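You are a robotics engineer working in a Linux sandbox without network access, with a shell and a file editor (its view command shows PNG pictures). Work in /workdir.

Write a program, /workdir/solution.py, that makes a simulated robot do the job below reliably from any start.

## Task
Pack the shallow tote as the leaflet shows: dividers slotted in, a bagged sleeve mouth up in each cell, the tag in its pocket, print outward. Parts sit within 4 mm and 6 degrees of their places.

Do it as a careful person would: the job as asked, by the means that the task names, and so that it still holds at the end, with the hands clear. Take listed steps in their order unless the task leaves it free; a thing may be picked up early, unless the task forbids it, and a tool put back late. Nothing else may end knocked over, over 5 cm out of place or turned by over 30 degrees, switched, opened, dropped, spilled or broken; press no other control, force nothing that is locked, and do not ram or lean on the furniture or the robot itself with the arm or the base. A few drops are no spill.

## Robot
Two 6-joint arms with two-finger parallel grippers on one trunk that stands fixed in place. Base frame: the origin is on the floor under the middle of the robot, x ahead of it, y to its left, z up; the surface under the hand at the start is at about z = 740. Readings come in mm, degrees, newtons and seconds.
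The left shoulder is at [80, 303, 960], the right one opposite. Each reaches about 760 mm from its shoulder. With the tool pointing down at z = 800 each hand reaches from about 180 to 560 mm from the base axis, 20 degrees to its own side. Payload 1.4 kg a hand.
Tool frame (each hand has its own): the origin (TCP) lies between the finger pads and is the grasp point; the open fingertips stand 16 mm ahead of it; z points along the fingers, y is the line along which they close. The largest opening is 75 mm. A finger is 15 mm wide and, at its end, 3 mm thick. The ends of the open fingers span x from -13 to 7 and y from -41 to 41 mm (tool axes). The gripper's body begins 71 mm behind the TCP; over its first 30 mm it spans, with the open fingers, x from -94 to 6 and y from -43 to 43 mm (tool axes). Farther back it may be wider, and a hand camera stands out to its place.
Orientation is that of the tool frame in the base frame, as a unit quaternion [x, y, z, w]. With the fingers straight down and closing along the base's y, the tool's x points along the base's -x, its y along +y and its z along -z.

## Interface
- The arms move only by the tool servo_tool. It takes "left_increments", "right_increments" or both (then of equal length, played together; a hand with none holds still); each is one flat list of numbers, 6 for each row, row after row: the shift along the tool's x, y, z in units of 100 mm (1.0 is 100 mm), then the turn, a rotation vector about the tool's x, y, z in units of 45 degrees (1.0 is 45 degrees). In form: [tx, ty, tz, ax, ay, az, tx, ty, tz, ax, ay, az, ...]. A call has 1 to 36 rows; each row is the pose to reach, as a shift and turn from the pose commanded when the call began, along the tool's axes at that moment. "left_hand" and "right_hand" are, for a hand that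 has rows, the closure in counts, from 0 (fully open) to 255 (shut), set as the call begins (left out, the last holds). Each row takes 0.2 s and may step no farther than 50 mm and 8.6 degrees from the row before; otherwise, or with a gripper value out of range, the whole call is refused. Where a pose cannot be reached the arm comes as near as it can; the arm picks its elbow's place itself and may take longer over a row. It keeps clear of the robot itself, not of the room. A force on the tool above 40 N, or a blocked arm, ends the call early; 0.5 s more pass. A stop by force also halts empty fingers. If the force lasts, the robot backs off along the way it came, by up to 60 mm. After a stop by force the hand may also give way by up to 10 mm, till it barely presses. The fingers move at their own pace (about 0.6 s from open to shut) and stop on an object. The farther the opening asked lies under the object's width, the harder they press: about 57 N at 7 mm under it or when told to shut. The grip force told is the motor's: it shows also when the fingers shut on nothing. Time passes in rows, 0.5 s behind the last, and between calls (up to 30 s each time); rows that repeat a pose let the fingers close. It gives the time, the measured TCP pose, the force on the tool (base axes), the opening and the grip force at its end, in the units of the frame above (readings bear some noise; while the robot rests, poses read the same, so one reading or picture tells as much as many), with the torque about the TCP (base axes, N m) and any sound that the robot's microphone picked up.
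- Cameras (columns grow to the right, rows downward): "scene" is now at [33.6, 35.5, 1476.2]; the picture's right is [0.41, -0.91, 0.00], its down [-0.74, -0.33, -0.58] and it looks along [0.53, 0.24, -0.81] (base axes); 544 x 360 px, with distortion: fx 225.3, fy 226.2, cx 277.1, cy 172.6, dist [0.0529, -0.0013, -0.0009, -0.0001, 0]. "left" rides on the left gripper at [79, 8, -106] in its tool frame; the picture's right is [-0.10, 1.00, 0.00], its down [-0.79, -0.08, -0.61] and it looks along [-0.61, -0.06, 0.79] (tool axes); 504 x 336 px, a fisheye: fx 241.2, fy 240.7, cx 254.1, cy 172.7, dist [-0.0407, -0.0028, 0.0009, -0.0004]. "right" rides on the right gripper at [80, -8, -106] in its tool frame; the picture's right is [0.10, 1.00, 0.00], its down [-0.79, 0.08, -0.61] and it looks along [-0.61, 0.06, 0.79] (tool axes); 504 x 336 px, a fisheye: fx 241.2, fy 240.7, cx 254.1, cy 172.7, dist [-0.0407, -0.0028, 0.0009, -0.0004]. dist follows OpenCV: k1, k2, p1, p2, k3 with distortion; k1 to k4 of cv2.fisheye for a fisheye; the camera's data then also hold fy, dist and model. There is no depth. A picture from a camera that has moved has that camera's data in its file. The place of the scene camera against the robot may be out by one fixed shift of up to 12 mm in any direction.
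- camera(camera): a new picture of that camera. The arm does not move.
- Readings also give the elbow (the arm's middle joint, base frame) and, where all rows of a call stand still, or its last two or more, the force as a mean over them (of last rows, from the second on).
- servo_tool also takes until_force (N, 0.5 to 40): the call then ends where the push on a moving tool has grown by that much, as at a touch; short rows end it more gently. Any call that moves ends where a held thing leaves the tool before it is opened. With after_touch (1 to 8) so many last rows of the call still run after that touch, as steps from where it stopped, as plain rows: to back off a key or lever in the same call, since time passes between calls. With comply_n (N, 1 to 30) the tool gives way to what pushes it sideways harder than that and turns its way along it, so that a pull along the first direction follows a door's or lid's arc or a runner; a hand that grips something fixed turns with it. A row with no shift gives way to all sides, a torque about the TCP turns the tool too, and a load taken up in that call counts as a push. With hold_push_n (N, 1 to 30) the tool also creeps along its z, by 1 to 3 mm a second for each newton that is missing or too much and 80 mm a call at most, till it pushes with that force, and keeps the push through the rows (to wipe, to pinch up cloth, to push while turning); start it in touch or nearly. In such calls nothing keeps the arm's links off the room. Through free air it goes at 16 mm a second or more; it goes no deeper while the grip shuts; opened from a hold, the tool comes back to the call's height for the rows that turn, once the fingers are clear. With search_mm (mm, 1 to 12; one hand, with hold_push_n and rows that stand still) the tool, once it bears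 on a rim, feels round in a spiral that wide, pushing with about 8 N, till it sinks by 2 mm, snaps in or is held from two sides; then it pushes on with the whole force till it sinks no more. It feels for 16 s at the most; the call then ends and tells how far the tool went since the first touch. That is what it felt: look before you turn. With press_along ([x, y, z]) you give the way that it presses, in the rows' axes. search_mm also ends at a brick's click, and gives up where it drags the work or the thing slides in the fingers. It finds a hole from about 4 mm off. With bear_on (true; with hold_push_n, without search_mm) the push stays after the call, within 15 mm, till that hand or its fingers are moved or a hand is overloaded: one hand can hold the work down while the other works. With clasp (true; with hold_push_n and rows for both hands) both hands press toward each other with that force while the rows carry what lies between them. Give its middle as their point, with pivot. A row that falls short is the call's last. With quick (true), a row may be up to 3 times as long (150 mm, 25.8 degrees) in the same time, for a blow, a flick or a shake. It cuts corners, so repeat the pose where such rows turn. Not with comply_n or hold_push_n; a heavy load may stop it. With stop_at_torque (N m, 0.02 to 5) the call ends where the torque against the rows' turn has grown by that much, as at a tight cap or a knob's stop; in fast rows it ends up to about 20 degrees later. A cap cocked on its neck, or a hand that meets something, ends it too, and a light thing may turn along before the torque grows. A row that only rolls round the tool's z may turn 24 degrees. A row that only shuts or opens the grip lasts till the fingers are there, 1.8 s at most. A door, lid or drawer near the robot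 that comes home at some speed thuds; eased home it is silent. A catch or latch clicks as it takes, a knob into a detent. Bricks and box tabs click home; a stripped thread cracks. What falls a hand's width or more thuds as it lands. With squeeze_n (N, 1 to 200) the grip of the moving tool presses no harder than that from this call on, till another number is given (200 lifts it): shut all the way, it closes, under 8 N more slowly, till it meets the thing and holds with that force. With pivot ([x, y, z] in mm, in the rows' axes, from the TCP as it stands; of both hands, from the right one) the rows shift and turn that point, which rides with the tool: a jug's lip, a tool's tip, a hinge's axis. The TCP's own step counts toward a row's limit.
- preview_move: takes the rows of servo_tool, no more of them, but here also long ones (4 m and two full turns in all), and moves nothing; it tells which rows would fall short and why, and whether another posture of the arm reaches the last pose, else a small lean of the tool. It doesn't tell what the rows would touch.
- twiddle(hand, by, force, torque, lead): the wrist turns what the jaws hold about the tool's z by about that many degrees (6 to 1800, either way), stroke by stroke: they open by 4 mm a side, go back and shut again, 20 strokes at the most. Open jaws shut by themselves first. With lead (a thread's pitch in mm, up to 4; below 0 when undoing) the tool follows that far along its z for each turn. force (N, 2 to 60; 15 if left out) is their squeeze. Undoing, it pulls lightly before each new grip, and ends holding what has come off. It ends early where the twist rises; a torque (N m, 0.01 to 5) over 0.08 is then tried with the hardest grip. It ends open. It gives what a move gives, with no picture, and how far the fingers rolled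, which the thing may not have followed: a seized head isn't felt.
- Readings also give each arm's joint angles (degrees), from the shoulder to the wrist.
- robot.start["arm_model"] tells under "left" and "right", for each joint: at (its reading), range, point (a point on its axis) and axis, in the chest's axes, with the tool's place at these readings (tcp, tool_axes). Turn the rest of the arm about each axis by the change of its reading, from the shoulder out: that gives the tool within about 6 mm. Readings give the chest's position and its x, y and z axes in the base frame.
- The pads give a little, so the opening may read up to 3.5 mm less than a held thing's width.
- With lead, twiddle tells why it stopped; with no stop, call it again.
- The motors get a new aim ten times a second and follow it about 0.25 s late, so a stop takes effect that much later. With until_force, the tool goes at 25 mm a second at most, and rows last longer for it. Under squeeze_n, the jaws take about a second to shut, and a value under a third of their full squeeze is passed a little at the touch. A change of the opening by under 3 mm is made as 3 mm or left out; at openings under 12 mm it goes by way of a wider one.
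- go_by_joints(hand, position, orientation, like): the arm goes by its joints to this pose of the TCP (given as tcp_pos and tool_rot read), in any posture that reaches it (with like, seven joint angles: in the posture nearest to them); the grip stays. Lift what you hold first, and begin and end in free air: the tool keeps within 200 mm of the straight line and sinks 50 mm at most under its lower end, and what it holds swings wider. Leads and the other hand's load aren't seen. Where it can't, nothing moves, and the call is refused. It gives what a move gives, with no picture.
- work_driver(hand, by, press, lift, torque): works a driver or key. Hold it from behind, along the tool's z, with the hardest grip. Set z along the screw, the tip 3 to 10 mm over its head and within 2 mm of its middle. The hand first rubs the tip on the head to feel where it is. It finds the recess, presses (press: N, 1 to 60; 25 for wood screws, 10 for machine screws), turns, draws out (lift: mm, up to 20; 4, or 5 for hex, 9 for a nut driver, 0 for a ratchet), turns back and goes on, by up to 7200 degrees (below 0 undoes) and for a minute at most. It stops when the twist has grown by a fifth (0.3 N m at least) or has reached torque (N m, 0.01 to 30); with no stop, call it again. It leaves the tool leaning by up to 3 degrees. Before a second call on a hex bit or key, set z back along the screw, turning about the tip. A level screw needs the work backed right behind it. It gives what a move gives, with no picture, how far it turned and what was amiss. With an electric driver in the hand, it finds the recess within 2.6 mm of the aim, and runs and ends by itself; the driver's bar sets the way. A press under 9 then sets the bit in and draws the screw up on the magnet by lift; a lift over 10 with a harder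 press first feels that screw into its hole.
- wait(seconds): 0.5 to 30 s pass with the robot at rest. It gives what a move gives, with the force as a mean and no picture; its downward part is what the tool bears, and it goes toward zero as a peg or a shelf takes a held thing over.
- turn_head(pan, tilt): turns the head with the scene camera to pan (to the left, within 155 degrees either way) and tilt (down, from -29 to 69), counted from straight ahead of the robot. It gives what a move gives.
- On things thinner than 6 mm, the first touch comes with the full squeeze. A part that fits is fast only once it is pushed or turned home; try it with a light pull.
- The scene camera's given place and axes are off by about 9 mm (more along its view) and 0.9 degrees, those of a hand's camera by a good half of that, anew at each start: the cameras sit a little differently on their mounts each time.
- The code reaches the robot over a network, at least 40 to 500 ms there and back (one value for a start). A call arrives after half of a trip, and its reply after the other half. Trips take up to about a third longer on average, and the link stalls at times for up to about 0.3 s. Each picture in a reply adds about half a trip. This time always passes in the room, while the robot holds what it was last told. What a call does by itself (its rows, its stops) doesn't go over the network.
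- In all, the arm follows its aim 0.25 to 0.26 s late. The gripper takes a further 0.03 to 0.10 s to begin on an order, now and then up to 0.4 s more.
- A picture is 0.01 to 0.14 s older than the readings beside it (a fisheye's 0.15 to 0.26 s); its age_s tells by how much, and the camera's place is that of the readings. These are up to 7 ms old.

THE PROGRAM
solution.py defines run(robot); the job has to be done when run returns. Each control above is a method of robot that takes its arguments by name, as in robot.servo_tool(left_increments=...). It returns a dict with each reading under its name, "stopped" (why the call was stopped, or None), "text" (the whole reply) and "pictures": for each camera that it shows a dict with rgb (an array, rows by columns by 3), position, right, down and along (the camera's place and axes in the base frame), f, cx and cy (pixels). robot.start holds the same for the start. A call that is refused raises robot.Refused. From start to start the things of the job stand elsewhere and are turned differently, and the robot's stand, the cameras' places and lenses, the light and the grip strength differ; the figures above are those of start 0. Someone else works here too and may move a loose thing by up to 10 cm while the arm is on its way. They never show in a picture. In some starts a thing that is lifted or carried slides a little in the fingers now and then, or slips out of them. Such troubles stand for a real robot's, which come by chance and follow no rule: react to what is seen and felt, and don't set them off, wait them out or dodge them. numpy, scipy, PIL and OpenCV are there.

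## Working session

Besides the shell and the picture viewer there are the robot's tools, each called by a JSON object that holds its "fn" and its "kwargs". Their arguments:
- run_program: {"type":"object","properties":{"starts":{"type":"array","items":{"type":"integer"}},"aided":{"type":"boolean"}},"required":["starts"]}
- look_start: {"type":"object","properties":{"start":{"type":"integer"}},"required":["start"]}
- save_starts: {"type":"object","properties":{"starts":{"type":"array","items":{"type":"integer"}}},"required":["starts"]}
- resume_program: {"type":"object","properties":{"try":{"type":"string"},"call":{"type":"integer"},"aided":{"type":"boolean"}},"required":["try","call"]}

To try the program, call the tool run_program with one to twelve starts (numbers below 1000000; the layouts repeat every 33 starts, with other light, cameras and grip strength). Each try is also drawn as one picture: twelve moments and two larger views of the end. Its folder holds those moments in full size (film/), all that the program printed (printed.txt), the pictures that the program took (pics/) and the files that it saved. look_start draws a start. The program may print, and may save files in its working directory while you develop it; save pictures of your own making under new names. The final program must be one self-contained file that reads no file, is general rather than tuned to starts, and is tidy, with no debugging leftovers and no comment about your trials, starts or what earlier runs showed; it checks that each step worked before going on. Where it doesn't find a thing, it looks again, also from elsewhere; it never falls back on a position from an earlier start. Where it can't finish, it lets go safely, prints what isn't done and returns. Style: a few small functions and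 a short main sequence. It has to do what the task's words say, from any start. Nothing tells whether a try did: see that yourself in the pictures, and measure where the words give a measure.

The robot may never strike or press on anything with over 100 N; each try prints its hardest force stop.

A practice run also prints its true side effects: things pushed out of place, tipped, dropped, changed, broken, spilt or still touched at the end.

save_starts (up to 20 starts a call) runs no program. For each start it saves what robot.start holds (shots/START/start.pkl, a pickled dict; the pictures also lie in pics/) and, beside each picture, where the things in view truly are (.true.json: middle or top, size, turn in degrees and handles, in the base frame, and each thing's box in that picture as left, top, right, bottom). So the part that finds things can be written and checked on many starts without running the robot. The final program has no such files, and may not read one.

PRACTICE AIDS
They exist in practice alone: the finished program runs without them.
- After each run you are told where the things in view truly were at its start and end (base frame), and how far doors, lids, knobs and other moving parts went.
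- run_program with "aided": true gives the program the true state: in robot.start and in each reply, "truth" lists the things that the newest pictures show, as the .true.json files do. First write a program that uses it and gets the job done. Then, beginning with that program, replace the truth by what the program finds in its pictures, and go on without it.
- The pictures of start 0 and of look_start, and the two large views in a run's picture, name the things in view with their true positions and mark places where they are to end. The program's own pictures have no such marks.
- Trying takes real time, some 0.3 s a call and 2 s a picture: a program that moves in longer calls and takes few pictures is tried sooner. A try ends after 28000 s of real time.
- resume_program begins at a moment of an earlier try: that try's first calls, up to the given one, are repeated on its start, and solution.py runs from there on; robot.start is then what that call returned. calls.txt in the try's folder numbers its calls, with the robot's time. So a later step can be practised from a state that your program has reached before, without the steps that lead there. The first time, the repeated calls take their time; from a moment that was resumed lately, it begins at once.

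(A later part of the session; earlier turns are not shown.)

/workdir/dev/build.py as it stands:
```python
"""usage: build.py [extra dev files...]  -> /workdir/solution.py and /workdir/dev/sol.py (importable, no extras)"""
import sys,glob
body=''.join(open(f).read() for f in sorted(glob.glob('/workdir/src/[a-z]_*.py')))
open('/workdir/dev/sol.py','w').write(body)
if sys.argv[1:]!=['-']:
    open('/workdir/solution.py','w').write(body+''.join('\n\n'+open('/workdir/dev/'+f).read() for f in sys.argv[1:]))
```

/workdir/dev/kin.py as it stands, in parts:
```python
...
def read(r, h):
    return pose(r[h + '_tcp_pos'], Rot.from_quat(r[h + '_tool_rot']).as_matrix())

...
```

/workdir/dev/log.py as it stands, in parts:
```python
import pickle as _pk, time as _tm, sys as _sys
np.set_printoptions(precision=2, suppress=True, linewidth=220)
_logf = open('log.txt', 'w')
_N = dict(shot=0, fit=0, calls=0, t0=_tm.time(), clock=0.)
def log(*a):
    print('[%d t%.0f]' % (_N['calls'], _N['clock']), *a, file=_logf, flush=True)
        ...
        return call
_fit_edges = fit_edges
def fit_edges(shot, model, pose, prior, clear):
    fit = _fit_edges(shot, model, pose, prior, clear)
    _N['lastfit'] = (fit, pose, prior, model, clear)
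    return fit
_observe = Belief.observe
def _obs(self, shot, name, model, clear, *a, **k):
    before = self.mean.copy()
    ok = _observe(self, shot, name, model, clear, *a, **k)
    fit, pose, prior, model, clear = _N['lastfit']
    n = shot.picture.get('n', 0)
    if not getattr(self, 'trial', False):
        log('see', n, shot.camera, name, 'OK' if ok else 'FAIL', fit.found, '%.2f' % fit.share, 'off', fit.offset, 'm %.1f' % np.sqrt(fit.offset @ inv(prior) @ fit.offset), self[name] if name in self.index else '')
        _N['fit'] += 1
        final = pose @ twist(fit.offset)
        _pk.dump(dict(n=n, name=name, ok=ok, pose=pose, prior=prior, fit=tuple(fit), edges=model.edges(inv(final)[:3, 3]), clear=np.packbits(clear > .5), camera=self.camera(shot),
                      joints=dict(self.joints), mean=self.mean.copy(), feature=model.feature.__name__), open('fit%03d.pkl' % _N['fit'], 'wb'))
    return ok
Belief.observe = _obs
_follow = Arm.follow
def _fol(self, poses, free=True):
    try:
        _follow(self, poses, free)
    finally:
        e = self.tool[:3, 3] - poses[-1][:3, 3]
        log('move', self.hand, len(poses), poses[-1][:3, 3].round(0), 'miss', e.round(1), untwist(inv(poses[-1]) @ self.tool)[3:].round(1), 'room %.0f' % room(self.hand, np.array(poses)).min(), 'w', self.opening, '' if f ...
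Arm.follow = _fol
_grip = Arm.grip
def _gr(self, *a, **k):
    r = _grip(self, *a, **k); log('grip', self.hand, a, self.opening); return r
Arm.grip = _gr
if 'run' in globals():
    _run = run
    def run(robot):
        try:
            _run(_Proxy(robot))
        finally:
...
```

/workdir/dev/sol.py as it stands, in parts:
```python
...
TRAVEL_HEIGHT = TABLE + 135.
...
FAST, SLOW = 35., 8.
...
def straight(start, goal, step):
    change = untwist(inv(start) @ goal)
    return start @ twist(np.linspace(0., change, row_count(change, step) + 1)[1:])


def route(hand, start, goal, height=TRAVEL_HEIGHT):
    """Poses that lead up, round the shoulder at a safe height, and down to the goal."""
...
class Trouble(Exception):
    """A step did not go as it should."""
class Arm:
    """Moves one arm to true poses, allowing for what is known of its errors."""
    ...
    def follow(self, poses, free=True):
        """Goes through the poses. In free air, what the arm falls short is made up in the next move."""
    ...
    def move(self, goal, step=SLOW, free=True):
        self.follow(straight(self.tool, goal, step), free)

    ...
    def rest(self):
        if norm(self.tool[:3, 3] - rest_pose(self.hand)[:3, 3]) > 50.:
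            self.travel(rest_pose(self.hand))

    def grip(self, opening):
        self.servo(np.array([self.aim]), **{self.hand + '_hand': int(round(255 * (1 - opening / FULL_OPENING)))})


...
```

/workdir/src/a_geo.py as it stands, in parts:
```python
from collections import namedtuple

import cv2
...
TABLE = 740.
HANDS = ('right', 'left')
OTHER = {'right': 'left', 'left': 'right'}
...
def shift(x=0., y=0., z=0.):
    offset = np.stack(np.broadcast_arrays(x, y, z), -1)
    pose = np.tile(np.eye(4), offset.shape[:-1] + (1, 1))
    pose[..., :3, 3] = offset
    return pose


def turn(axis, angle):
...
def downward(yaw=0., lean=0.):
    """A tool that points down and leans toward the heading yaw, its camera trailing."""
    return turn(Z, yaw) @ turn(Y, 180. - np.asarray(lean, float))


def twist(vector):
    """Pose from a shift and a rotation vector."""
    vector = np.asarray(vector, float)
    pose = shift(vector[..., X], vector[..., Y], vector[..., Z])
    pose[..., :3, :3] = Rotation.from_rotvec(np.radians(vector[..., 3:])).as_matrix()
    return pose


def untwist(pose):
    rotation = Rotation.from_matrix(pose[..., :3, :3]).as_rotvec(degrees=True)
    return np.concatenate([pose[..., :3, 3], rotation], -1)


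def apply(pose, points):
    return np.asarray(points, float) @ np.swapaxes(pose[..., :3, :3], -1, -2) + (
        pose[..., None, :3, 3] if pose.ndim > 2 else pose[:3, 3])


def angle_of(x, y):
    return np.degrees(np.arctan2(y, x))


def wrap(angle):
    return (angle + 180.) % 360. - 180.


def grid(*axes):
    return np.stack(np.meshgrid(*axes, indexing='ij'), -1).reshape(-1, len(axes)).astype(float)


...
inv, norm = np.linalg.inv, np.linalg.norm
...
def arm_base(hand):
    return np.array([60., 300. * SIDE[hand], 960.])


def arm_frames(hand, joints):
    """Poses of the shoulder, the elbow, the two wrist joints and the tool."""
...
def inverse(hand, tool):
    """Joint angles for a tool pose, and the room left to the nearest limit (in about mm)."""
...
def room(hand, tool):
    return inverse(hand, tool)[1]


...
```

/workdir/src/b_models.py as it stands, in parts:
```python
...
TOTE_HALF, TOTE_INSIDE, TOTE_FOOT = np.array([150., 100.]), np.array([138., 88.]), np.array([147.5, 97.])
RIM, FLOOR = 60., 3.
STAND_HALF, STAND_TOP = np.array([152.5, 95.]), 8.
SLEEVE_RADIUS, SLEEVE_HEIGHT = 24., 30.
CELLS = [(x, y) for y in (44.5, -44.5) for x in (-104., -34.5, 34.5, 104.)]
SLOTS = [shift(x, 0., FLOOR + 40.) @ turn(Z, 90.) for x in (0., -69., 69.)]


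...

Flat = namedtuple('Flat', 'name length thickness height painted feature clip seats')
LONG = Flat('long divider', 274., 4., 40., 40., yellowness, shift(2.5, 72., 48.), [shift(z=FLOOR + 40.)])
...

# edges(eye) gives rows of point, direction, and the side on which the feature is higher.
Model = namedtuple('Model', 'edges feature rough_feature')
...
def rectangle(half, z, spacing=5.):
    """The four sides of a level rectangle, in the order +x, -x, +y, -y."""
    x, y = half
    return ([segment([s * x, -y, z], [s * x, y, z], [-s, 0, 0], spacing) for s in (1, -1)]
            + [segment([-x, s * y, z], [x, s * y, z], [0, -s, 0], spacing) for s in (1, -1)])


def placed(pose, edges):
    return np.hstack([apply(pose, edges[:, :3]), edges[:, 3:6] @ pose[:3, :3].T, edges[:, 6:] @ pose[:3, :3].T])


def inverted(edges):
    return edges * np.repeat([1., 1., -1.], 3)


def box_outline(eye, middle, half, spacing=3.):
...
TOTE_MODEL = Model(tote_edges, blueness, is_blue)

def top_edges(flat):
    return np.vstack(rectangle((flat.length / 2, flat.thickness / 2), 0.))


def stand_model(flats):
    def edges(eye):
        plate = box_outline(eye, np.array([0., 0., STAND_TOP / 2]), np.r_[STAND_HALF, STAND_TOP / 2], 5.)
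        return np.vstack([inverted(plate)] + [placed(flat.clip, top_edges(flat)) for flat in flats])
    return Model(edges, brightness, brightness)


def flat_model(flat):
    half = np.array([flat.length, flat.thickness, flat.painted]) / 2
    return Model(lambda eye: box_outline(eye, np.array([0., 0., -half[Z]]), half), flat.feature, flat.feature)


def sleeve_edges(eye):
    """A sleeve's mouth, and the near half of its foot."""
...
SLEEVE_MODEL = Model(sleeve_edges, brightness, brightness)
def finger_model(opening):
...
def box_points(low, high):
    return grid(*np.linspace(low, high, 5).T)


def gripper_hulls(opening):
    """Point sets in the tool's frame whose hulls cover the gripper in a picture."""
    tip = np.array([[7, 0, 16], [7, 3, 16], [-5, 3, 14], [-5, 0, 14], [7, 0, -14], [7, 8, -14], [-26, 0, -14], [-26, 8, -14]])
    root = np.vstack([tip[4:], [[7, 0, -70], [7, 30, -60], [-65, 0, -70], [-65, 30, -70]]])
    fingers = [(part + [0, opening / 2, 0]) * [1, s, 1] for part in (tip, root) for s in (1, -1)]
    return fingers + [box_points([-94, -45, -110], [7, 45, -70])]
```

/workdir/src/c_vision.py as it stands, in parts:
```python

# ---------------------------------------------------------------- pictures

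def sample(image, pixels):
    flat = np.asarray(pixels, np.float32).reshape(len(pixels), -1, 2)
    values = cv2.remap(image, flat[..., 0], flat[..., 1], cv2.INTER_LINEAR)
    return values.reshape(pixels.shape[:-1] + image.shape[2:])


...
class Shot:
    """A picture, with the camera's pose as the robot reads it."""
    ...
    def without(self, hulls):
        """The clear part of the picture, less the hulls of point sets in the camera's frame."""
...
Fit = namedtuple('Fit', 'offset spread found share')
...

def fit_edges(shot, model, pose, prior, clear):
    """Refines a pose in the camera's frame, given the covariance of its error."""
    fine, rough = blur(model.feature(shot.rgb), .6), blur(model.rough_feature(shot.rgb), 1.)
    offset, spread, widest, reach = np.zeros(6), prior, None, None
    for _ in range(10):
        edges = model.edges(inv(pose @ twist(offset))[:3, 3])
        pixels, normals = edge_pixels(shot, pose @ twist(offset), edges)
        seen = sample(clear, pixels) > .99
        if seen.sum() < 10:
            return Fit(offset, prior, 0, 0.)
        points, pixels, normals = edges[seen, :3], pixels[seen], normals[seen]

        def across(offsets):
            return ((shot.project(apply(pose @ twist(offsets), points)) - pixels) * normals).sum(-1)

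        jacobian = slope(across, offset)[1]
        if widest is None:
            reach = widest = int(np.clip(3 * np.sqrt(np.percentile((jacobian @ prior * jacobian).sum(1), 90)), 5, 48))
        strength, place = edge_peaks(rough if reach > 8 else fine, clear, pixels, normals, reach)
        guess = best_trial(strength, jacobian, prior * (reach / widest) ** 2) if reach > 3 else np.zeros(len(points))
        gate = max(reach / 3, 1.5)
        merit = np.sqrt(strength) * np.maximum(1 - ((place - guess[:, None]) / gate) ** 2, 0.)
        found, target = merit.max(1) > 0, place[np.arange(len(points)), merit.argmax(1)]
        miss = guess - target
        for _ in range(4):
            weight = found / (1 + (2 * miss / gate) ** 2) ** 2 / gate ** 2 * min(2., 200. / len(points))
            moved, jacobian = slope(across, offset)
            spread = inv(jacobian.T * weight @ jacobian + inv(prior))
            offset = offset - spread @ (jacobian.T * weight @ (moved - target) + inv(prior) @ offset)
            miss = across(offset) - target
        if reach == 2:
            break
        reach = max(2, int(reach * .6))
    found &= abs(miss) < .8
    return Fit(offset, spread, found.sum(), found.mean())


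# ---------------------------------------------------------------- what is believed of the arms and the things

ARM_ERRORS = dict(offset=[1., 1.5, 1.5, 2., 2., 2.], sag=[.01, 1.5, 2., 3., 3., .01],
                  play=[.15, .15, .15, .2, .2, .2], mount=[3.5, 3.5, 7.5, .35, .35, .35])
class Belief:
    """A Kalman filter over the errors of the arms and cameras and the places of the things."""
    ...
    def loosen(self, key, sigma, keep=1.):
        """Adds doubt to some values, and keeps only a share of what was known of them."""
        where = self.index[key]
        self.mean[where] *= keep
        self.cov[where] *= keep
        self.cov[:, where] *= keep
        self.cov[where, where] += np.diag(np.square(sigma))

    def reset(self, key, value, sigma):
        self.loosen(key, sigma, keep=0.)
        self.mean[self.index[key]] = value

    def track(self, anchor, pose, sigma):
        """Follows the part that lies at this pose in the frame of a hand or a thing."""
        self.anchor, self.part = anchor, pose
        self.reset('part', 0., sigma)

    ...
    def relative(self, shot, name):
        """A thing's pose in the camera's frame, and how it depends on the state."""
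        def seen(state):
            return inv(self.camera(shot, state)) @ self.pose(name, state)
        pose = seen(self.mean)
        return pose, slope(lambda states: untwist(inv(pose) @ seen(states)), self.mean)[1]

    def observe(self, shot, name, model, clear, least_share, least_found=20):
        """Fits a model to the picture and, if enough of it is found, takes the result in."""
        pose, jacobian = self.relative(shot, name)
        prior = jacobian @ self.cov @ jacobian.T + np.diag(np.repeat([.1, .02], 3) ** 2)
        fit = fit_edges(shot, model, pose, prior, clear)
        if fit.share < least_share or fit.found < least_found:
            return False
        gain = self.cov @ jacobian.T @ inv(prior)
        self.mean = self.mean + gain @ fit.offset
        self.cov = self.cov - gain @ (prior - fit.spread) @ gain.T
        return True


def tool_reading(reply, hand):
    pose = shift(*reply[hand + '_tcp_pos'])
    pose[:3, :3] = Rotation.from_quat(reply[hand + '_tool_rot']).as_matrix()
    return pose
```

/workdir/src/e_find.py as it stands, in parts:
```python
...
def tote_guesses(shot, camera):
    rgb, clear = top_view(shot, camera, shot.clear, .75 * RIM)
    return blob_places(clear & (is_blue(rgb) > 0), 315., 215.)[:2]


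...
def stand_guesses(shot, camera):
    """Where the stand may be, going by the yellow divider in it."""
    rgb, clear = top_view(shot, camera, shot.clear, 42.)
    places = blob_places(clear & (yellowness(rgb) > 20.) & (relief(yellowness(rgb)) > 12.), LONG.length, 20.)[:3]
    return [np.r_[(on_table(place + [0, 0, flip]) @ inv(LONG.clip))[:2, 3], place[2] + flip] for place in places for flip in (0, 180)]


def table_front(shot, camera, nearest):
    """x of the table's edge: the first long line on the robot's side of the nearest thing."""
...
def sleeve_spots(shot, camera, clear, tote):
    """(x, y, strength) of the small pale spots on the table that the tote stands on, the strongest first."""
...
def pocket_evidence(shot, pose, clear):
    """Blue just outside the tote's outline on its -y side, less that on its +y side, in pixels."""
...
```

```bash
cd /workdir && python - <<'E'
import re
p='src/b_models.py'; s=open(p).read()
s=s.replace("""CELLS = [(x, y) for y in (44.5, -44.5) for x in (-104., -34.5, 34.5, 104.)]
SLOTS = [shift(x, 0., FLOOR + 40.) @ turn(Z, 90.) for x in (0., -69., 69.)]
""","")
a=s.index("Flat = namedtuple"); b=s.index("# edges(eye) gives")
s=s[:a]+s[b:]
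s=s.replace('''def top_edges(flat):
    return np.vstack(rectangle((flat.length / 2, flat.thickness / 2), 0.))


def stand_model(flats):
    def edges(eye):
        plate = box_outline(eye, np.array([0., 0., STAND_TOP / 2]), np.r_[STAND_HALF, STAND_TOP / 2], 5.)
        return np.vstack([inverted(plate)] + [placed(flat.clip, top_edges(flat)) for flat in flats])
    return Model(edges, brightness, brightness)


def flat_model(flat):
    half = np.array([flat.length, flat.thickness, flat.painted]) / 2
    return Model(lambda eye: box_outline(eye, np.array([0., 0., -half[Z]]), half), flat.feature, flat.feature)
''','''def stand_model(flats):
    """The dark plate, and the bright top edges of the flat parts in it."""
    def edges(eye):
        plate = box_outline(eye, np.array([0., 0., STAND_TOP / 2]), np.r_[STAND_HALF, STAND_TOP / 2], 5.)
        tops = [placed(flat.clip, np.vstack(rectangle(flat.size[:2] / 2, 0.)[2:])) for flat in flats]
        return np.vstack([inverted(plate)] + tops)
    return Model(edges, brightness, brightness)


def flat_model(size, feature):
    half = np.array(size) / 2
    return Model(lambda eye: box_outline(eye, half * [0, 0, -1], half), feature, feature)
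''')
s+='''

def grasps(offsets, height, leans, flips=(0., 180.)):
    """Tool poses in a part's frame."""
    flip, offset, lean = grid(flips, offsets, leans).T
    return turn(Z, flip) @ shift(-offset, 0., height) @ downward(0., lean)


# turns: how a part may be turned in its seat; clip: where it stands in the stand.
Part = namedtuple('Part', 'name size model grasps turns clip')
LEANS = (0., 9., 17., 25.)
LONG = Part('long divider', np.array([274., 4., 40.]), flat_model([274., 4., 40.], yellowness),
            grasps([35.], -4., LEANS), (0., 180.), shift(2.5, 72., 48.))
CROSSES = [Part('cross divider', np.array([174., 4., 40.]), flat_model([174., 4., 40.], whiteness),
                grasps([32., 50.], -4., LEANS), (0., 180.), shift(52.5, y, 48.)) for y in (24., -24., -72.)]
TAG = Part('tag', np.array([74., 3., 70.]), flat_model([74., 3., 15.], greenness),
           grasps([0.], 1., LEANS), (0.,), shift(-112.5, -35., 78.) @ turn(Z, -90.))
SLEEVE = Part('sleeve', np.array([2 * SLEEVE_RADIUS, 2 * SLEEVE_RADIUS, SLEEVE_HEIGHT]), SLEEVE_MODEL,
              grasps([0.], 2., LEANS, [0.]), grid([0., 180.], [-30., -15., 0., 15., 30.]).sum(1), None)

Step = namedtuple('Step', 'part seat')
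STEPS = ([Step(LONG, shift(z=FLOOR + 40.))]
         + [Step(cross, shift(x, 0., FLOOR + 40.) @ turn(Z, 90.)) for cross, x in zip(CROSSES, (0., -69., 69.))]
         + [Step(SLEEVE, shift(x, y, FLOOR + SLEEVE_HEIGHT)) for y in (44.5, -44.5) for x in (-104., -34.5, 34.5, 104.)]
         + [Step(TAG, shift(0., -102.2, 78.))])
'''
open(p,'w').write(s)
p='src/e_find.py'; s=open(p).read()
s=s.replace("LONG.length","LONG.size[X]")
open(p,'w').write(s)
p='src/c_vision.py'; s=open(p).read()
s=s.replace('''    found &= abs(miss) < .8
    return Fit(offset, spread, found.sum(), found.mean())
''','''    found &= abs(miss) < .8
    runs = abs(edges[seen, 3:6]).argmax(1)
    shares = [found[runs == axis].mean() for axis in (X, Y, Z) if (runs == axis).sum() >= 15]
    return Fit(offset, spread, found.sum(), min(shares + [found.mean()]))
''')
s=s.replace('''    """Refines a pose in the camera's frame, given the covariance of its error."""''','''    """Refines a pose in the camera's frame, given the covariance of its error.

    The share tells how much was found of the edges that run along the model's worst axis.
    """''')
open(p,'w').write(s)
E
cat > src/f_bench.py <<'E'


# ---------------------------------------------------------------- room to move

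Block = namedtuple('Block', 'pose half rounding')
ARM_RADII = np.array([65., 60., 60., 60., 70., 40., 50.])


def block(pose, low, high, rounding=0.):
    low, high = np.array(low, float), np.array(high, float)
    return Block(pose @ shift(*(low + high) / 2), (high - low) / 2, rounding)


def part_block(part, pose):
    x, y, height = part.size * [.5, .5, 1.]
    return block(pose, [-x, -y, -height], [x, y, 0.], y)


def tote_blocks(tote, steps):
    """The tote's walls and pocket, and the parts of these steps in their seats."""
    corners = ([TOTE_INSIDE[X], -TOTE_FOOT[Y], 0.], [-TOTE_FOOT[X], TOTE_INSIDE[Y], 0.])
    walls = [block(tote @ turn(Z, flip), corner, [*TOTE_FOOT, RIM]) for flip in (0., 180.) for corner in corners]
    return walls + [block(tote, [-45., -109., 0.], [45., -97., 51.])] + [part_block(part, tote @ seat) for part, seat in steps]


def gripper_balls(opening):
    """Centres and radii of balls that fill the fingers, the gripper's body and its camera."""
    z = np.array([14.5, 8., 1., -6., -14., -23., -33., -44., -55.])
    radius = np.interp(-z, [-14., 2., 14., 30., 55.], [1.2, 2.6, 3.7, 7., 12.])
    back = np.interp(-z, [-13., 5., 20., 70.], [-4.7, -19.9, -29.3, -65.])
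    fingers = [np.c_[x, side * (opening / 2 + radius), z, radius] for x in np.linspace(7. - radius, back + radius, 4) for side in (1, -1)]
    body = grid([-72., -44., -16.], [-22., 22.], [-92.], [22.])
    return np.vstack(fingers + [body, [[35., 0., -118., 18.], [79., -10., -110., 20.], [79., 10., -110., 20.]]])


def clearance(tools, opening, blocks):
    """The gripper's distance from the nearest block, for each tool pose."""
    balls = gripper_balls(opening)
    nearest = np.full(tools.shape[:-2], np.inf)
    for pose, half, rounding in blocks:
        beyond = abs(apply(inv(pose) @ tools, balls[:, :3])) - half + [rounding, rounding, 0.]
        level = norm(np.maximum(beyond[..., :2], 0.), axis=-1) + np.minimum(beyond[..., :2].max(-1), 0.) - rounding
        gap = np.hypot(np.maximum(level, 0.), np.maximum(beyond[..., Z], 0.)) + np.minimum(np.maximum(level, beyond[..., Z]), 0.)
        nearest = np.minimum(nearest, (gap - balls[:, 3]).min(-1))
    return nearest


def hidden(blocks, eye, points):
    """Which of the points a block hides from the eye."""
    poses, halves = inv(np.array([b.pose for b in blocks])), np.array([b.half for b in blocks])[:, None] - .6
    start, end = apply(poses, [eye]), apply(poses, points)
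    crossings = np.array([(side * halves - start) / (end - start + 1e-9) for side in (-1, 1)])
    enter, leave = crossings.min(0).max(-1), crossings.max(0).min(-1)
    return ((enter < leave) & (enter < 1.) & (leave > 0.)).any(0)


def arm_balls(hand, tool):
    """Centres of the balls that cover an arm, from the elbow to the fingers."""
    _, elbow, wrist, flange, _ = arm_frames(hand, inverse(hand, tool)[0])
    links = np.stack([elbow, (elbow + wrist) / 2, wrist, flange], -3)[..., :3, 3]
    return np.concatenate([links, apply(tool, [[-40., 0., -95.], [70., 0., -115.], [-10., 0., -25.]])], -2)


def arms_gap(hand, tools, other_tools):
    own, other = arm_balls(hand, tools), arm_balls(OTHER[hand], other_tools)
    return (norm(own[..., None, :] - other[..., None, :, :], axis=-1) - ARM_RADII[:, None] - ARM_RADII).min((-1, -2))


def arm_hulls(hand, tool, opening):
    """Point sets whose hulls cover an arm in another camera's picture."""
    cubes = [centre + box_points([-45.] * 3, [45.] * 3) for centre in arm_balls(hand, tool)[:4]]
    gripper = gripper_hulls(opening) + [box_points([-70., -35., -170.], [100., 35., -95.])]
    return [np.vstack(cubes[:3]), np.vstack(cubes[2:])] + [apply(tool, points) for points in gripper]


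# ---------------------------------------------------------------- the robot at its table

class Bench:
    """The robot, what it knows of the table before it, and how far the job has come."""

    def __init__(self, robot):
        self.robot, self.belief = robot, Belief(robot.start)
        self.arms = {hand: Arm(robot, self.belief, hand) for hand in HANDS}
        self.done, self.loose = 0, []
        self.holder = self.held = None
        self.front = self.back = None

    @property
    def tote(self):
        return self.belief.pose('tote')

    @property
    def grasp(self):
        """The holding tool's pose in the frame of what it holds."""
        return inv(self.belief.pose('part')) @ self.arms[self.holder].tool

    def waiting(self):
        """The flat parts that are still in the stand."""
        return [part for part, _ in STEPS[self.done:] if part is not SLEEVE and part is not self.held]

    def stand_blocks(self, without=None):
        stand = self.belief.pose('stand')
        return [block(stand, [*-STAND_HALF, 0.], [*STAND_HALF, STAND_TOP])] + [
            part_block(part, stand @ part.clip) for part in self.waiting() if part is not without]

    def sleeve_blocks(self, without=None):
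        return [part_block(SLEEVE, shift(*spot, TABLE + SLEEVE_HEIGHT)) for spot in self.loose if spot is not without]

    def blocks(self, without=None):
        return tote_blocks(self.tote, STEPS[:self.done]) + self.stand_blocks(without) + self.sleeve_blocks(without)

    def look(self, camera):
        """A new picture, with the robot's own arms masked."""
        shot = Shot(camera, self.robot.camera(camera=camera)['pictures'][camera])
        hulls = []
        for hand, arm in self.arms.items():
            own = [apply(arm.tool, points) for points in gripper_hulls(arm.opening)]
            hulls += own if hand == camera else arm_hulls(hand, arm.tool, arm.opening)
        shot.clear = shot.without([apply(inv(self.belief.camera(shot)), points) for points in hulls])
        return shot

    def see(self, shot, name, model, least_share=.4):
        """Fits those edges of a model that nothing hides."""
        pose = self.belief.pose(name)
        blocks = self.blocks() + ([part_block(self.held, self.belief.pose('part'))] if self.held and name != 'part' else [])

        def edges(eye):
            rows = model.edges(eye)
            return rows[~hidden(blocks, apply(pose, eye), apply(pose, rows[:, :3]))]

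        return self.belief.observe(shot, name, model._replace(edges=edges), shot.clear, least_share)

    def find(self, shot, name):
        """Sees the tote or the stand about where it was."""
        model = TOTE_MODEL if name == 'tote' else stand_model(self.waiting())
        for doubt in (.3, 8.):
            self.belief.loosen(name, [doubt, doubt, doubt / 3])
            if self.see(shot, name, model, .5 if name == 'tote' else .3):
                return
        raise Trouble(f'the {name} is not where it was')

    def travel(self, hand, goal):
        """Goes to a pose over the things on the table, sending the other arm away if it is in the way."""
        arm, other = self.arms[hand], self.arms[OTHER[hand]]
        height = TRAVEL_HEIGHT + (30. if self.holder == hand and self.held is TAG else 0.)
        poses = route(hand, arm.tool, goal, height)
        if arms_gap(hand, poses, other.tool).min() < 30. and self.holder != other.hand:
            other.rest()
        arm.follow(poses)

    def close_on(self, hand, part, pose, grasp):
        """Grips the part that stands at this pose, and follows it from then on."""
        arm = self.arms[hand]
        arm.grip(0.)
        if not part.size[Y] - 4. < arm.opening < part.size[Y] + 3. or arm.opening < 1.:
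            raise Trouble(f'the {part.name} was not gripped')
        off_centre = untwist(grasp @ inv(arm.tool) @ pose) * [1, 0, 1, 0, 1, 0]
        self.belief.track(hand, inv(grasp) @ twist(off_centre), [2., .3, 2., .4, 1., .3])
        self.holder, self.held = hand, part

    def carry(self, poses, step=SLOW, free=True):
        """Takes the held part through these poses in the tote's frame."""
        arm = self.arms[self.holder]
        path = [arm.tool]
        for pose in poses:
            path.extend(straight(path[-1], self.tote @ pose @ self.grasp, step))
        arm.follow(path[1:], free)

    def release(self, opening):
        self.arms[self.holder].grip(opening)
        self.belief.track(None, self.belief.pose('part'), [2., 2., 1., 1., 1., 1.])
        self.holder = self.held = None
E
cat > src/g_survey.py <<'E'


# ---------------------------------------------------------------- looking round

def vantage(bench, hand, target, across, keep_clear_of=()):
    """A tool pose from which the hand's camera sees the target from near by, looking about along a direction."""
    heading, angle, distance = grid(np.arange(0., 360., 10.), [30., 40., 50.], [300., 360., 420., 480.]).T
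    sight = downward(heading, angle)[:, :3, Z]
    tools = shift(*(target - distance[:, None] * sight).T) @ downward(heading, angle - 18.) @ inv(shift(*bench.belief.mount[hand][:3, 3]))
    merit = np.max(np.array(across) @ sight.T, axis=0) / distance
    others = np.array([bench.arms[OTHER[hand]].tool, *keep_clear_of])
    for index in np.argsort(-merit):
        if room(hand, tools[index]) > 15.:
            poses = route(hand, bench.arms[hand].tool, tools[index])
            if arms_gap(hand, tools[index], others).min() > 40. and arms_gap(hand, poses, others[0]).min() > 25.:
                return tools[index]
    raise Trouble(f'the {hand} camera finds no place to look from')


def calibrate(bench):
    """Finds how each hand's camera sits, from the fingers in its picture."""
    for hand, arm in bench.arms.items():
        shot = Shot(hand, bench.robot.start['pictures'][hand])
        bench.belief.observe(shot, hand, finger_model(arm.opening), shot.clear, .4)


def best_guess(bench, shot, name, model, guesses):
    """Takes the guess at a thing's place from which the most of its outline is found."""
    def found(guess):
        trial = copy.deepcopy(bench.belief)
        trial.reset(name, guess, [12., 12., 3.])
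        fit = trial.fit(shot, name, model)
        return fit.found * fit.share

    if guesses:
        bench.belief.reset(name, max(guesses, key=found), [12., 12., 3.])
    if not guesses or not bench.belief.observe(shot, name, model, shot.clear, .35):
        raise Trouble(f'the {name} was not found')


def find_pocket(bench, shot):
    """Turns the tote's frame so that the pocket is toward -y, looking from the side if need be."""
    evidence = pocket_evidence(shot, bench.belief.relative(shot, 'tote')[0], shot.clear)
    for hand in ('left', 'right'):
        if abs(evidence) < 400.:
            side = bench.tote[:3, Y]
            bench.travel(hand, vantage(bench, hand, bench.tote[:3, 3], [side, -side]))
            shot = bench.look(hand)
            bench.find(shot, 'tote')
            evidence += pocket_evidence(shot, bench.belief.relative(shot, 'tote')[0], shot.clear)
    if evidence < 0:
        bench.belief.mean[bench.belief.index['tote']] += [0., 0., 180.]


def loose_sleeves(bench, shot, count):
    stand = apply(bench.belief.pose('stand'), box_points([*-STAND_HALF - 5., 0.], [*STAND_HALF + 5., 48.]))
    tote = apply(bench.tote, box_points([*-TOTE_HALF, 0.], [*TOTE_HALF, RIM]))
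    camera = bench.belief.camera(shot)
    clear = shot.without([apply(inv(camera), points) for points in (stand, tote)])
    spots = [spot[:2] for spot in sleeve_spots(shot, camera, clear, bench.belief['tote'])
             if spot[X] > bench.front and min(norm(spot[:2] - arm_base(hand)[:2]) for hand in HANDS) < 700.]
    return spots[:count]


def outline(half, count=2):
    """Points round a level rectangle."""
    steps = np.linspace(-1., 1., count)
    return np.vstack([grid(steps, [-1., 1.], [0.]), grid([-1., 1.], steps, [0.])]) * [*half, 0.]


def survey(bench):
    """Finds the things on the table with the head's camera."""
    for arm in bench.arms.values():
        arm.rest()
    bench.robot.turn_head(pan=8., tilt=56.)
    shot = bench.look('scene')
    camera = bench.belief.camera(shot)
    best_guess(bench, shot, 'tote', TOTE_MODEL, tote_guesses(shot, camera))
    best_guess(bench, shot, 'stand', stand_model(bench.waiting()), stand_guesses(shot, camera))
    corners = apply(bench.tote, outline(TOTE_HALF))[:, X]
    nearest = min(corners.min(), apply(bench.belief.pose('stand'), outline(STAND_HALF))[:, X].min())
    bench.front, bench.back = table_front(shot, camera, nearest), corners.max()
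    bench.loose = loose_sleeves(bench, shot, 8)
    find_pocket(bench, shot)
E
cat > src/h_plan.py <<'E'


# ---------------------------------------------------------------- choosing how to take and to place a part

Way = namedtuple('Way', 'hand grasp seat merit')
ENOUGH_ROOM = 12.
FLAT_OPENING, SLEEVE_OPENING = 24., 70.


def loose_grip(part):
    """An opening that just frees a part."""
    return part.size[Y] + 9.


def room_over(hand, tools, height=70.):
    """The room to reach a pose and to rise from it."""
    return np.minimum(room(hand, tools), room(hand, shift(z=height) @ tools))


def ways(bench, index):
    """The ways to do a step that keep the gripper clear of things, wherever the tote may stand."""
    part, seat = STEPS[index]
    seats, inside = seat @ turn(Z, part.turns), tote_blocks(np.eye(4), STEPS[:index])
    holding = bench.holder and index == bench.done
    options = np.array([bench.grasp]) if holding else part.grasps
    gaps = clearance(seats[:, None] @ options, loose_grip(part), inside)
    found = []
    for hand in [bench.holder] if holding else HANDS:
        merits = 5. * np.minimum(gaps, 8.)
        if part is not SLEEVE and not holding:
            picks = bench.belief.pose('stand') @ part.clip @ options
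            merits = merits + np.minimum(room_over(hand, picks, 45.) - 40., 0.)
            merits[:, (room_over(hand, picks, 45.) < ENOUGH_ROOM) | (clearance(picks, FLAT_OPENING, bench.stand_blocks(part)) < 2.)] = -np.inf
        found += [Way(hand, options[j], seats[i], merits[i, j]) for i, j in np.argwhere((merits > -np.inf) & (gaps > min(1.5, gaps.max() - .5)))]
    return found


def ranked_ways(bench):
    """The ways to do the next step with the tote where it is, the best first."""
    rated = [(room_over(way.hand, bench.tote @ way.seat @ way.grasp), way) for way in ways(bench, bench.done)]
    rated.sort(key=lambda pair: -min(pair[0], 50.) - pair[1].merit)
    return [way for reach, way in rated if reach > ENOUGH_ROOM]


def sleeve_pick(bench, hand, grasp, spots):
    """The spot and the turn of the grasp with which one of these sleeves is best taken, or None."""
    yaws, best = np.arange(0., 360., 15.), None
    for spot in spots:
        tools = shift(*spot, TABLE + SLEEVE_HEIGHT) @ turn(Z, yaws) @ grasp
        reach = room_over(hand, tools, 60.)
        if reach.max() > ENOUGH_ROOM:
            gap = clearance(tools, SLEEVE_OPENING, bench.blocks(without=spot))
            off_line = abs(wrap(yaws - angle_of(*spot - arm_base(hand)[:2])))
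            merit = np.minimum(reach, 40.) + 3. * np.minimum(gap, 15.) - .1 * off_line - .1 * norm(spot - bench.tote[:2, 3])
            merit[(reach < ENOUGH_ROOM) | (gap < 2.)] = -np.inf
            if merit.max() > (best[0] if best else -np.inf):
                best = merit.max(), spot, yaws[merit.argmax()]
    return best and best[1:]
E
cat > src/i_job.py <<'E'


# ---------------------------------------------------------------- the dividers and the tag

def take_flat(bench, hand, part, grasp):
    arm = bench.arms[hand]

    def standing():
        return bench.belief.pose('stand') @ part.clip

    arm.grip(FLAT_OPENING)
    bench.travel(hand, shift(z=45.) @ standing() @ grasp)
    bench.find(bench.look(hand), 'stand')
    arm.move(shift(z=28.) @ standing() @ grasp)
    arm.move(standing() @ grasp)
    bench.close_on(hand, part, standing(), grasp)
    arm.move(shift(z=40.) @ arm.tool, free=False)


def watch(bench, cameras):
    """Sees the tote and the held part; gives the part's pose in the tote."""
    bench.belief.loosen('part', [1.5, .1, 1.5, .1, 1., .1])
    for camera in cameras:
        shot = bench.look(camera)
        bench.find(shot, 'tote')
        bench.see(shot, 'part', bench.held.model)
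    return inv(bench.tote) @ bench.belief.pose('part')


def hover_in_sight(bench, seat, height):
    """Holds the part over its seat, with the other hand's camera looking on from the side."""
    helper, side = OTHER[bench.holder], (bench.tote @ seat)[:3, Y]
    bench.travel(bench.holder, bench.tote @ shift(z=height) @ seat @ bench.grasp)
    bench.find(bench.look(bench.holder), 'tote')
    seated = bench.tote @ seat @ bench.grasp
    bench.travel(helper, vantage(bench, helper, apply(bench.tote @ seat, [0., 0., 15.]), [side, -side], [seated]))


def slot_in(bench, seat):
    """Sets one end of the divider against its wall, then lowers the other and slides it home."""
    part, hand = bench.held, bench.holder
    end = np.sign(bench.grasp[X, 3])
    corner = shift(end * part.size[X] / 2, 0., -part.size[Z])

    def entering(along, height, rise):
        tilt = turn(Y, end * np.degrees(rise / part.size[X]))
        return seat @ corner @ shift(end * along, 0., height - FLOOR) @ tilt @ inv(corner)

    hover_in_sight(bench, seat, RIM + 18.)
    watch(bench, [OTHER[hand]])
    bench.carry([entering(-5., RIM + 4., 14.)])
    watch(bench, [hand, OTHER[hand]])
    bench.carry([entering(-5., RIM - 6., 14.)], 4.)
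    watch(bench, [hand, OTHER[hand]])
    bench.carry([entering(3., RIM - 6., 14.), entering(3., RIM - 6., 0.)], 4., free=False)
    watch(bench, [hand, OTHER[hand]])
    bench.carry([entering(0., RIM - 16., 0.), entering(0., FLOOR - 3., 0.)], 5., free=False)
    watch(bench, [hand, OTHER[hand]])


def pocket_tag(bench, seat):
    hand = bench.holder
    hover_in_sight(bench, seat, RIM + 12.)
    watch(bench, [OTHER[hand]])
    bench.carry([shift(0., -5., RIM - 2.) @ seat])
    watch(bench, [hand, OTHER[hand]])
    bench.carry([shift(0., -5., RIM - 13.) @ seat, shift(0., 2., RIM - 13.) @ seat], 4., free=False)
    watch(bench, [hand, OTHER[hand]])
    bench.carry([shift(0., 1., RIM - 25.) @ seat, shift(z=-2.) @ seat], 5., free=False)
    watch(bench, [hand, OTHER[hand]])


def place_flat(bench):
    part, way = STEPS[bench.done].part, ranked_ways(bench)[0]
    if not bench.held:
        take_flat(bench, way.hand, part, way.grasp)
    (pocket_tag if part is TAG else slot_in)(bench, way.seat)
    bench.release(loose_grip(part))
    arm = bench.arms[way.hand]
    arm.move(shift(z=55.) @ arm.tool, free=False)
    shot = bench.look(OTHER[way.hand])
    bench.find(shot, 'tote')
    bench.see(shot, 'part', part.model)


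# ---------------------------------------------------------------- the sleeves

def take_sleeve(bench, hand, spot, yaw, grasp):
    arm, belief = bench.arms[hand], bench.belief
    standing = shift(*spot, TABLE + SLEEVE_HEIGHT) @ turn(Z, yaw)
    arm.grip(SLEEVE_OPENING)
    bench.travel(hand, shift(z=60.) @ standing @ grasp)
    bench.loose = [other for other in bench.loose if other is not spot]
    belief.track(None, standing, [8., 8., 1.5, .5, .5, .01])
    for height in (22., 0.):
        if not bench.see(bench.look(hand), 'part', SLEEVE_MODEL, .1):
            raise Trouble('a sleeve is not where it was')
        standing = shift(*belief.pose('part')[:3, 3]) @ turn(Z, yaw)
        arm.move(shift(z=height) @ standing @ grasp)
    bench.see(bench.look(hand), 'part', SLEEVE_MODEL, .1)
    bench.close_on(hand, SLEEVE, shift(*belief.pose('part')[:3, 3]) @ turn(Z, yaw), grasp)


def set_in_cell(bench, seat):
    hand = bench.holder
    bench.travel(hand, bench.tote @ shift(z=RIM + 8.) @ seat @ bench.grasp)
    watch(bench, [hand])
    bench.carry([shift(z=RIM - 5.) @ seat, shift(z=5.) @ seat])
    for _ in range(3):
        if norm((watch(bench, [hand]) - seat)[:2, 3]) < 1.2:
            break
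        bench.carry([shift(z=5.) @ seat])
    bench.carry([shift(z=-1.) @ seat], 3., free=False)
    bench.release(loose_grip(SLEEVE))
    arm = bench.arms[hand]
    arm.move(shift(z=60.) @ arm.tool, free=False)
    shot = bench.look(hand)
    bench.find(shot, 'tote')
    bench.see(shot, 'part', SLEEVE_MODEL, .1)


def place_sleeve(bench):
    for way in ranked_ways(bench):
        pick = sleeve_pick(bench, way.hand, way.grasp, bench.loose)
        if pick:
            take_sleeve(bench, way.hand, *pick, way.grasp)
            return set_in_cell(bench, way.seat)
    raise Trouble('no sleeve is within reach')


# ---------------------------------------------------------------- the job

def run(robot):
    bench = Bench(robot)
    calibrate(bench)
    survey(bench)
    while bench.done < len(STEPS):
        (place_sleeve if STEPS[bench.done].part is SLEEVE else place_flat)(bench)
        bench.done += 1
    for arm in bench.arms.values():
        arm.rest()
E
python - <<'E'
p='/workdir/src/a_geo.py'; s=open(p).read()
s=s.replace("from collections import namedtuple\n","import copy\nfrom collections import namedtuple\n",1); open(p,'w').write(s)
p='/workdir/src/c_vision.py'; s=open(p).read()
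a=s.index("    def observe("); b=s.index("def tool_reading")
s=s[:a]+'''    def fit(self, shot, name, model):
        pose, jacobian = self.relative(shot, name)
        return fit_edges(shot, model, pose, jacobian @ self.cov @ jacobian.T + LEAST_DOUBT)

    def observe(self, shot, name, model, least_share):
        """Fits a model to the picture and, if enough of it is found, takes the result in."""
        fit = self.fit(shot, name, model)
        if fit.share < least_share or fit.found < 15:
            return False
        jacobian = self.relative(shot, name)[1]
        prior = jacobian @ self.cov @ jacobian.T + LEAST_DOUBT
        gain = self.cov @ jacobian.T @ inv(prior)
        self.mean = self.mean + gain @ fit.offset
        self.cov = self.cov - gain @ (prior - fit.spread) @ gain.T
        return True


'''+s[b:]
s=s.replace("def fit_edges(shot, model, pose, prior, clear):","def fit_edges(shot, model, pose, prior):").replace("seen = sample(clear, pixels) > .99\n        if seen","seen = sample(shot.clear, pixels) > .99\n        if seen").replace("else fine, clear, pixels","else fine, shot.clear, pixels")
s=s.replace("ARM_ERRORS = dict(","LEAST_DOUBT = np.diag(np.repeat([.1, .02], 3) ** 2)\nARM_ERRORS = dict(")
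open(p,'w').write(s)
for f in ('f_bench','g_survey'):
    p=f'/workdir/src/{f}.py'; s=open(p).read()
    s=s.replace("edges=edges), shot.clear, least","edges=edges), least").replace("finger_model(arm.opening), shot.clear,","finger_model(arm.opening),").replace("model, shot.clear, .35","model, .35")
    open(p,'w').write(s)
p='/workdir/dev/log.py'; s=open(p).read()
a=s.index("_fit_edges = fit_edges"); b=s.index("_follow = Arm.follow")
s=s[:a]+'''_fit_edges = fit_edges
def fit_edges(shot, model, pose, prior):
    fit = _fit_edges(shot, model, pose, prior)
    _N['lastfit'] = (fit, pose, prior, model)
    return fit
_observe = Belief.observe
def _obs(self, shot, name, model, *a, **k):
    ok = _observe(self, shot, name, model, *a, **k)
    fit, pose, prior, model = _N['lastfit']
    n = shot.picture.get('n', 0); _N['fit'] += 1
    extra = self[name].round(1) if name in ('tote', 'stand') else ''
    b = _N.get('bench')
    if name == 'part' and b and b.done < len(STEPS):
        rel = inv(self.pose('tote')) @ self.pose('part'); part, seat = STEPS[b.done]
        seats = seat @ turn(Z, part.turns); e = untwist(inv(seats) @ rel); e = e[abs(e[:, 5]).argmin()]
        extra = 'seat %s' % e.round(1) if norm(e[:2]) < 40 else 'at %s' % self.pose('part')[:3, 3].round(1)
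    log('f%d' % _N['fit'], shot.camera, name, 'ok' if ok else 'FAIL', fit.found, '%.2f' % fit.share, 'off', fit.offset.round(1), 'm%.1f' % np.sqrt(fit.offset @ inv(prior) @ fit.offset), extra)
    final = pose @ twist(fit.offset)
    _pk.dump(dict(n=n, name=name, ok=ok, pose=pose, prior=prior, fit=tuple(fit), edges=model.edges(inv(final)[:3, 3]), clear=np.packbits(shot.clear > .5), camera=self.camera(shot),
                  joints=dict(self.joints), mean=self.mean.copy(), feature=model.feature.__name__, tote=self.pose('tote'), done=b.done if b else 0, held=bool(b and b.held)), open('fit%03d.pkl' % _N['fit'], 'wb'))
    return ok
Belief.observe = _obs
_binit = Bench.__init__
def _bi(self, robot):
    _binit(self, robot); _N['bench'] = self
Bench.__init__ = _bi
def _traced(name):
    f = globals()[name]
    def g(*a, **k):
        log('==', name, 'step', _N['bench'].done)
        try: return f(*a, **k)
        except Trouble as t: log('!!', name, t); raise
    globals()[name] = g
for _n in 'survey take_flat slot_in pocket_tag take_sleeve set_in_cell drag_tote recover set_down'.split():
    if _n in globals(): _traced(_n)
'''+s[b:]
s=s.replace("np.set_printoptions(precision=2, suppress=True, linewidth=220)","np.set_printoptions(precision=2, suppress=True, linewidth=220, formatter=dict(float=lambda v: '%g' % (round(v, 2) + 0.)))")
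s=s.replace("log('move', self.hand, len(poses), poses[-1][:3, 3].round(0), 'miss', e.round(1), untwist(inv(poses[-1]) @ self.tool)[3:].round(1), 'room %.0f' % room(self.hand, np.array(poses)).min(), 'w', self.opening, '' if free else 'contact')",
 "log('mv', self.hand[0], len(poses), poses[-1][:3, 3].round(0), 'miss', e.round(1), untwist(inv(poses[-1]) @ self.tool)[3:].round(1), 'room %.0f' % room(self.hand, np.array(poses)).min(), 'w', self.opening, '' if free else 'c')")
open(p,'w').write(s)
E
python dev/build.py log.py && python -c "
import sys; sys.path.insert(0,'dev'); import sol"
```

```text
(no output)
```

{"fn": "run_program", "kwargs": {"starts": [1], "aided": true}}

```text
start 1: the program crashed; ended at 469 s after 274 calls; force stops 0; side effects: cell tag is still touched; picture: runs/009_start1/film.png
truly, at the start (base frame, mm): shallow blue tote middle [337.0, 40.0, 770.0], turned -95.0 degrees; long divider middle [428.0, -224.0, 768.0], turned -10.0 degrees; cross divider middle [470.0, -280.0, 768.0], turned -10.0 degrees; cross divider middle [462.0, -327.0, 768.0], turned -10.0 degrees; cross divider middle [454.0, -375.0, 768.0], turned -10.0 degrees; green tote tag middle [297.0, -311.0, 783.0], turned -100.0 degrees; small bagged sleeve middle [583.0, 453.0, 755.0], turned 68.0 degrees; small bagged sleeve middle [407.0, 279.0, 755.0], turned -173.0 degrees; small bagged sleeve middle [477.0, 534.0, 755.0], turned -40.0 degrees; small bagged sleeve middle [574.0, 165.0, 755.0], turned 110.0 degrees; small bagged sleeve middle [307.0, 291.0, 755.0], turned 154.0 degrees; small bagged sleeve middle [276.0, 398.0, 755.0], turned 116.0 degrees; small bagged sleeve middle [572.0, 78.0, 755.0], turned 140.0 degrees; small bagged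 sleeve middle [575.0, 282.0, 755.0], turned -160.0 degrees; divider stand middle [414.0, -295.0, 753.0], turned -100.0 degrees
truly, at the end (base frame, mm): shallow blue tote middle [338.0, 37.0, 770.0], turned -95.0 degrees; long divider middle [341.0, 36.0, 764.0], turned 85.0 degrees; cross divider middle [341.0, 36.0, 764.0], turned -5.0 degrees; cross divider middle [347.0, 105.0, 764.0], turned -5.0 degrees; cross divider middle [335.0, -32.0, 764.0], turned -5.0 degrees; green tote tag middle [237.0, 48.0, 849.0], turned -95.0 degrees; small bagged sleeve middle [296.0, 4.0, 759.0], turned -74.0 degrees; small bagged sleeve middle [388.0, 65.0, 759.0], turned 121.0 degrees; small bagged sleeve middle [290.0, -62.0, 759.0], turned 179.0 degrees; small bagged sleeve middle [396.0, 134.0, 759.0], turned 44.0 degrees; small bagged sleeve middle [376.0, -72.0, 759.0], turned 13.0 degrees; small bagged sleeve middle [301.0, 74.0, 759.0], turned 34.0 degrees; small bagged sleeve middle [384.0, -6.0, 759.0], turned 103.0 degrees; small bagged sleeve middle [306.0, 143.0, 759.0], turned 89.0 degrees; divider stand middle [414.0, -295.0, 753.0], turned -100.0 degrees
calls 274 shots 111 clock 468.2 real 429
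Traceback (most recent call last):
  File "solution.py", line 1263, in run
    _run(_Proxy(robot))
    ~~~~^^^^^^^^^^^^^^^
  File "solution.py", line 1184, in run
    (place_sleeve if STEPS[bench.done].part is SLEEVE else place_flat)(bench)
    ~~~~~~~~~~~~~~~~~~~~~~~~~~~~~~~~~~~~~~~~~~~~~~~~~~~~~~~~~~~~~~~~~~^^^^^^^
  File "solution.py", line 1123, in place_flat
    (pocket_tag if part is TAG else slot_in)(bench, way.seat)
    ~~~~~~~~~~~~~~~~~~~~~~~~~~~~~~~~~~~~~~~~^^^^^^^^^^^^^^^^^
  File "solution.py", line 1242, in g
    try: return f(*a, **k)
                ~^^^^^^^^^
  File "solution.py", line 1109, in pocket_tag
    hover_in_sight(bench, seat, RIM + 12.)
    ~~~~~~~~~~~~~~^^^^^^^^^^^^^^^^^^^^^^^^
  File "solution.py", line 1082, in hover_in_sight
    bench.travel(helper, vantage(bench, helper, apply(bench.tote @ seat, [0., 0., 15.]), [side, -side], [seated]))
                         ~~~~~~~^^^^^^^^^^^^^^^^^^^^^^^^^^^^^^^^^^^^^^^^^^^^^^^^^^^^^^^^^^^^^^^^^^^^^^^^^^^^^^^^^
  File "solution.py", line 921, in vantage
    raise Trouble(f'the {hand} camera finds no place to look from')
<run_path>.Trouble: the left camera finds no place to look from
```

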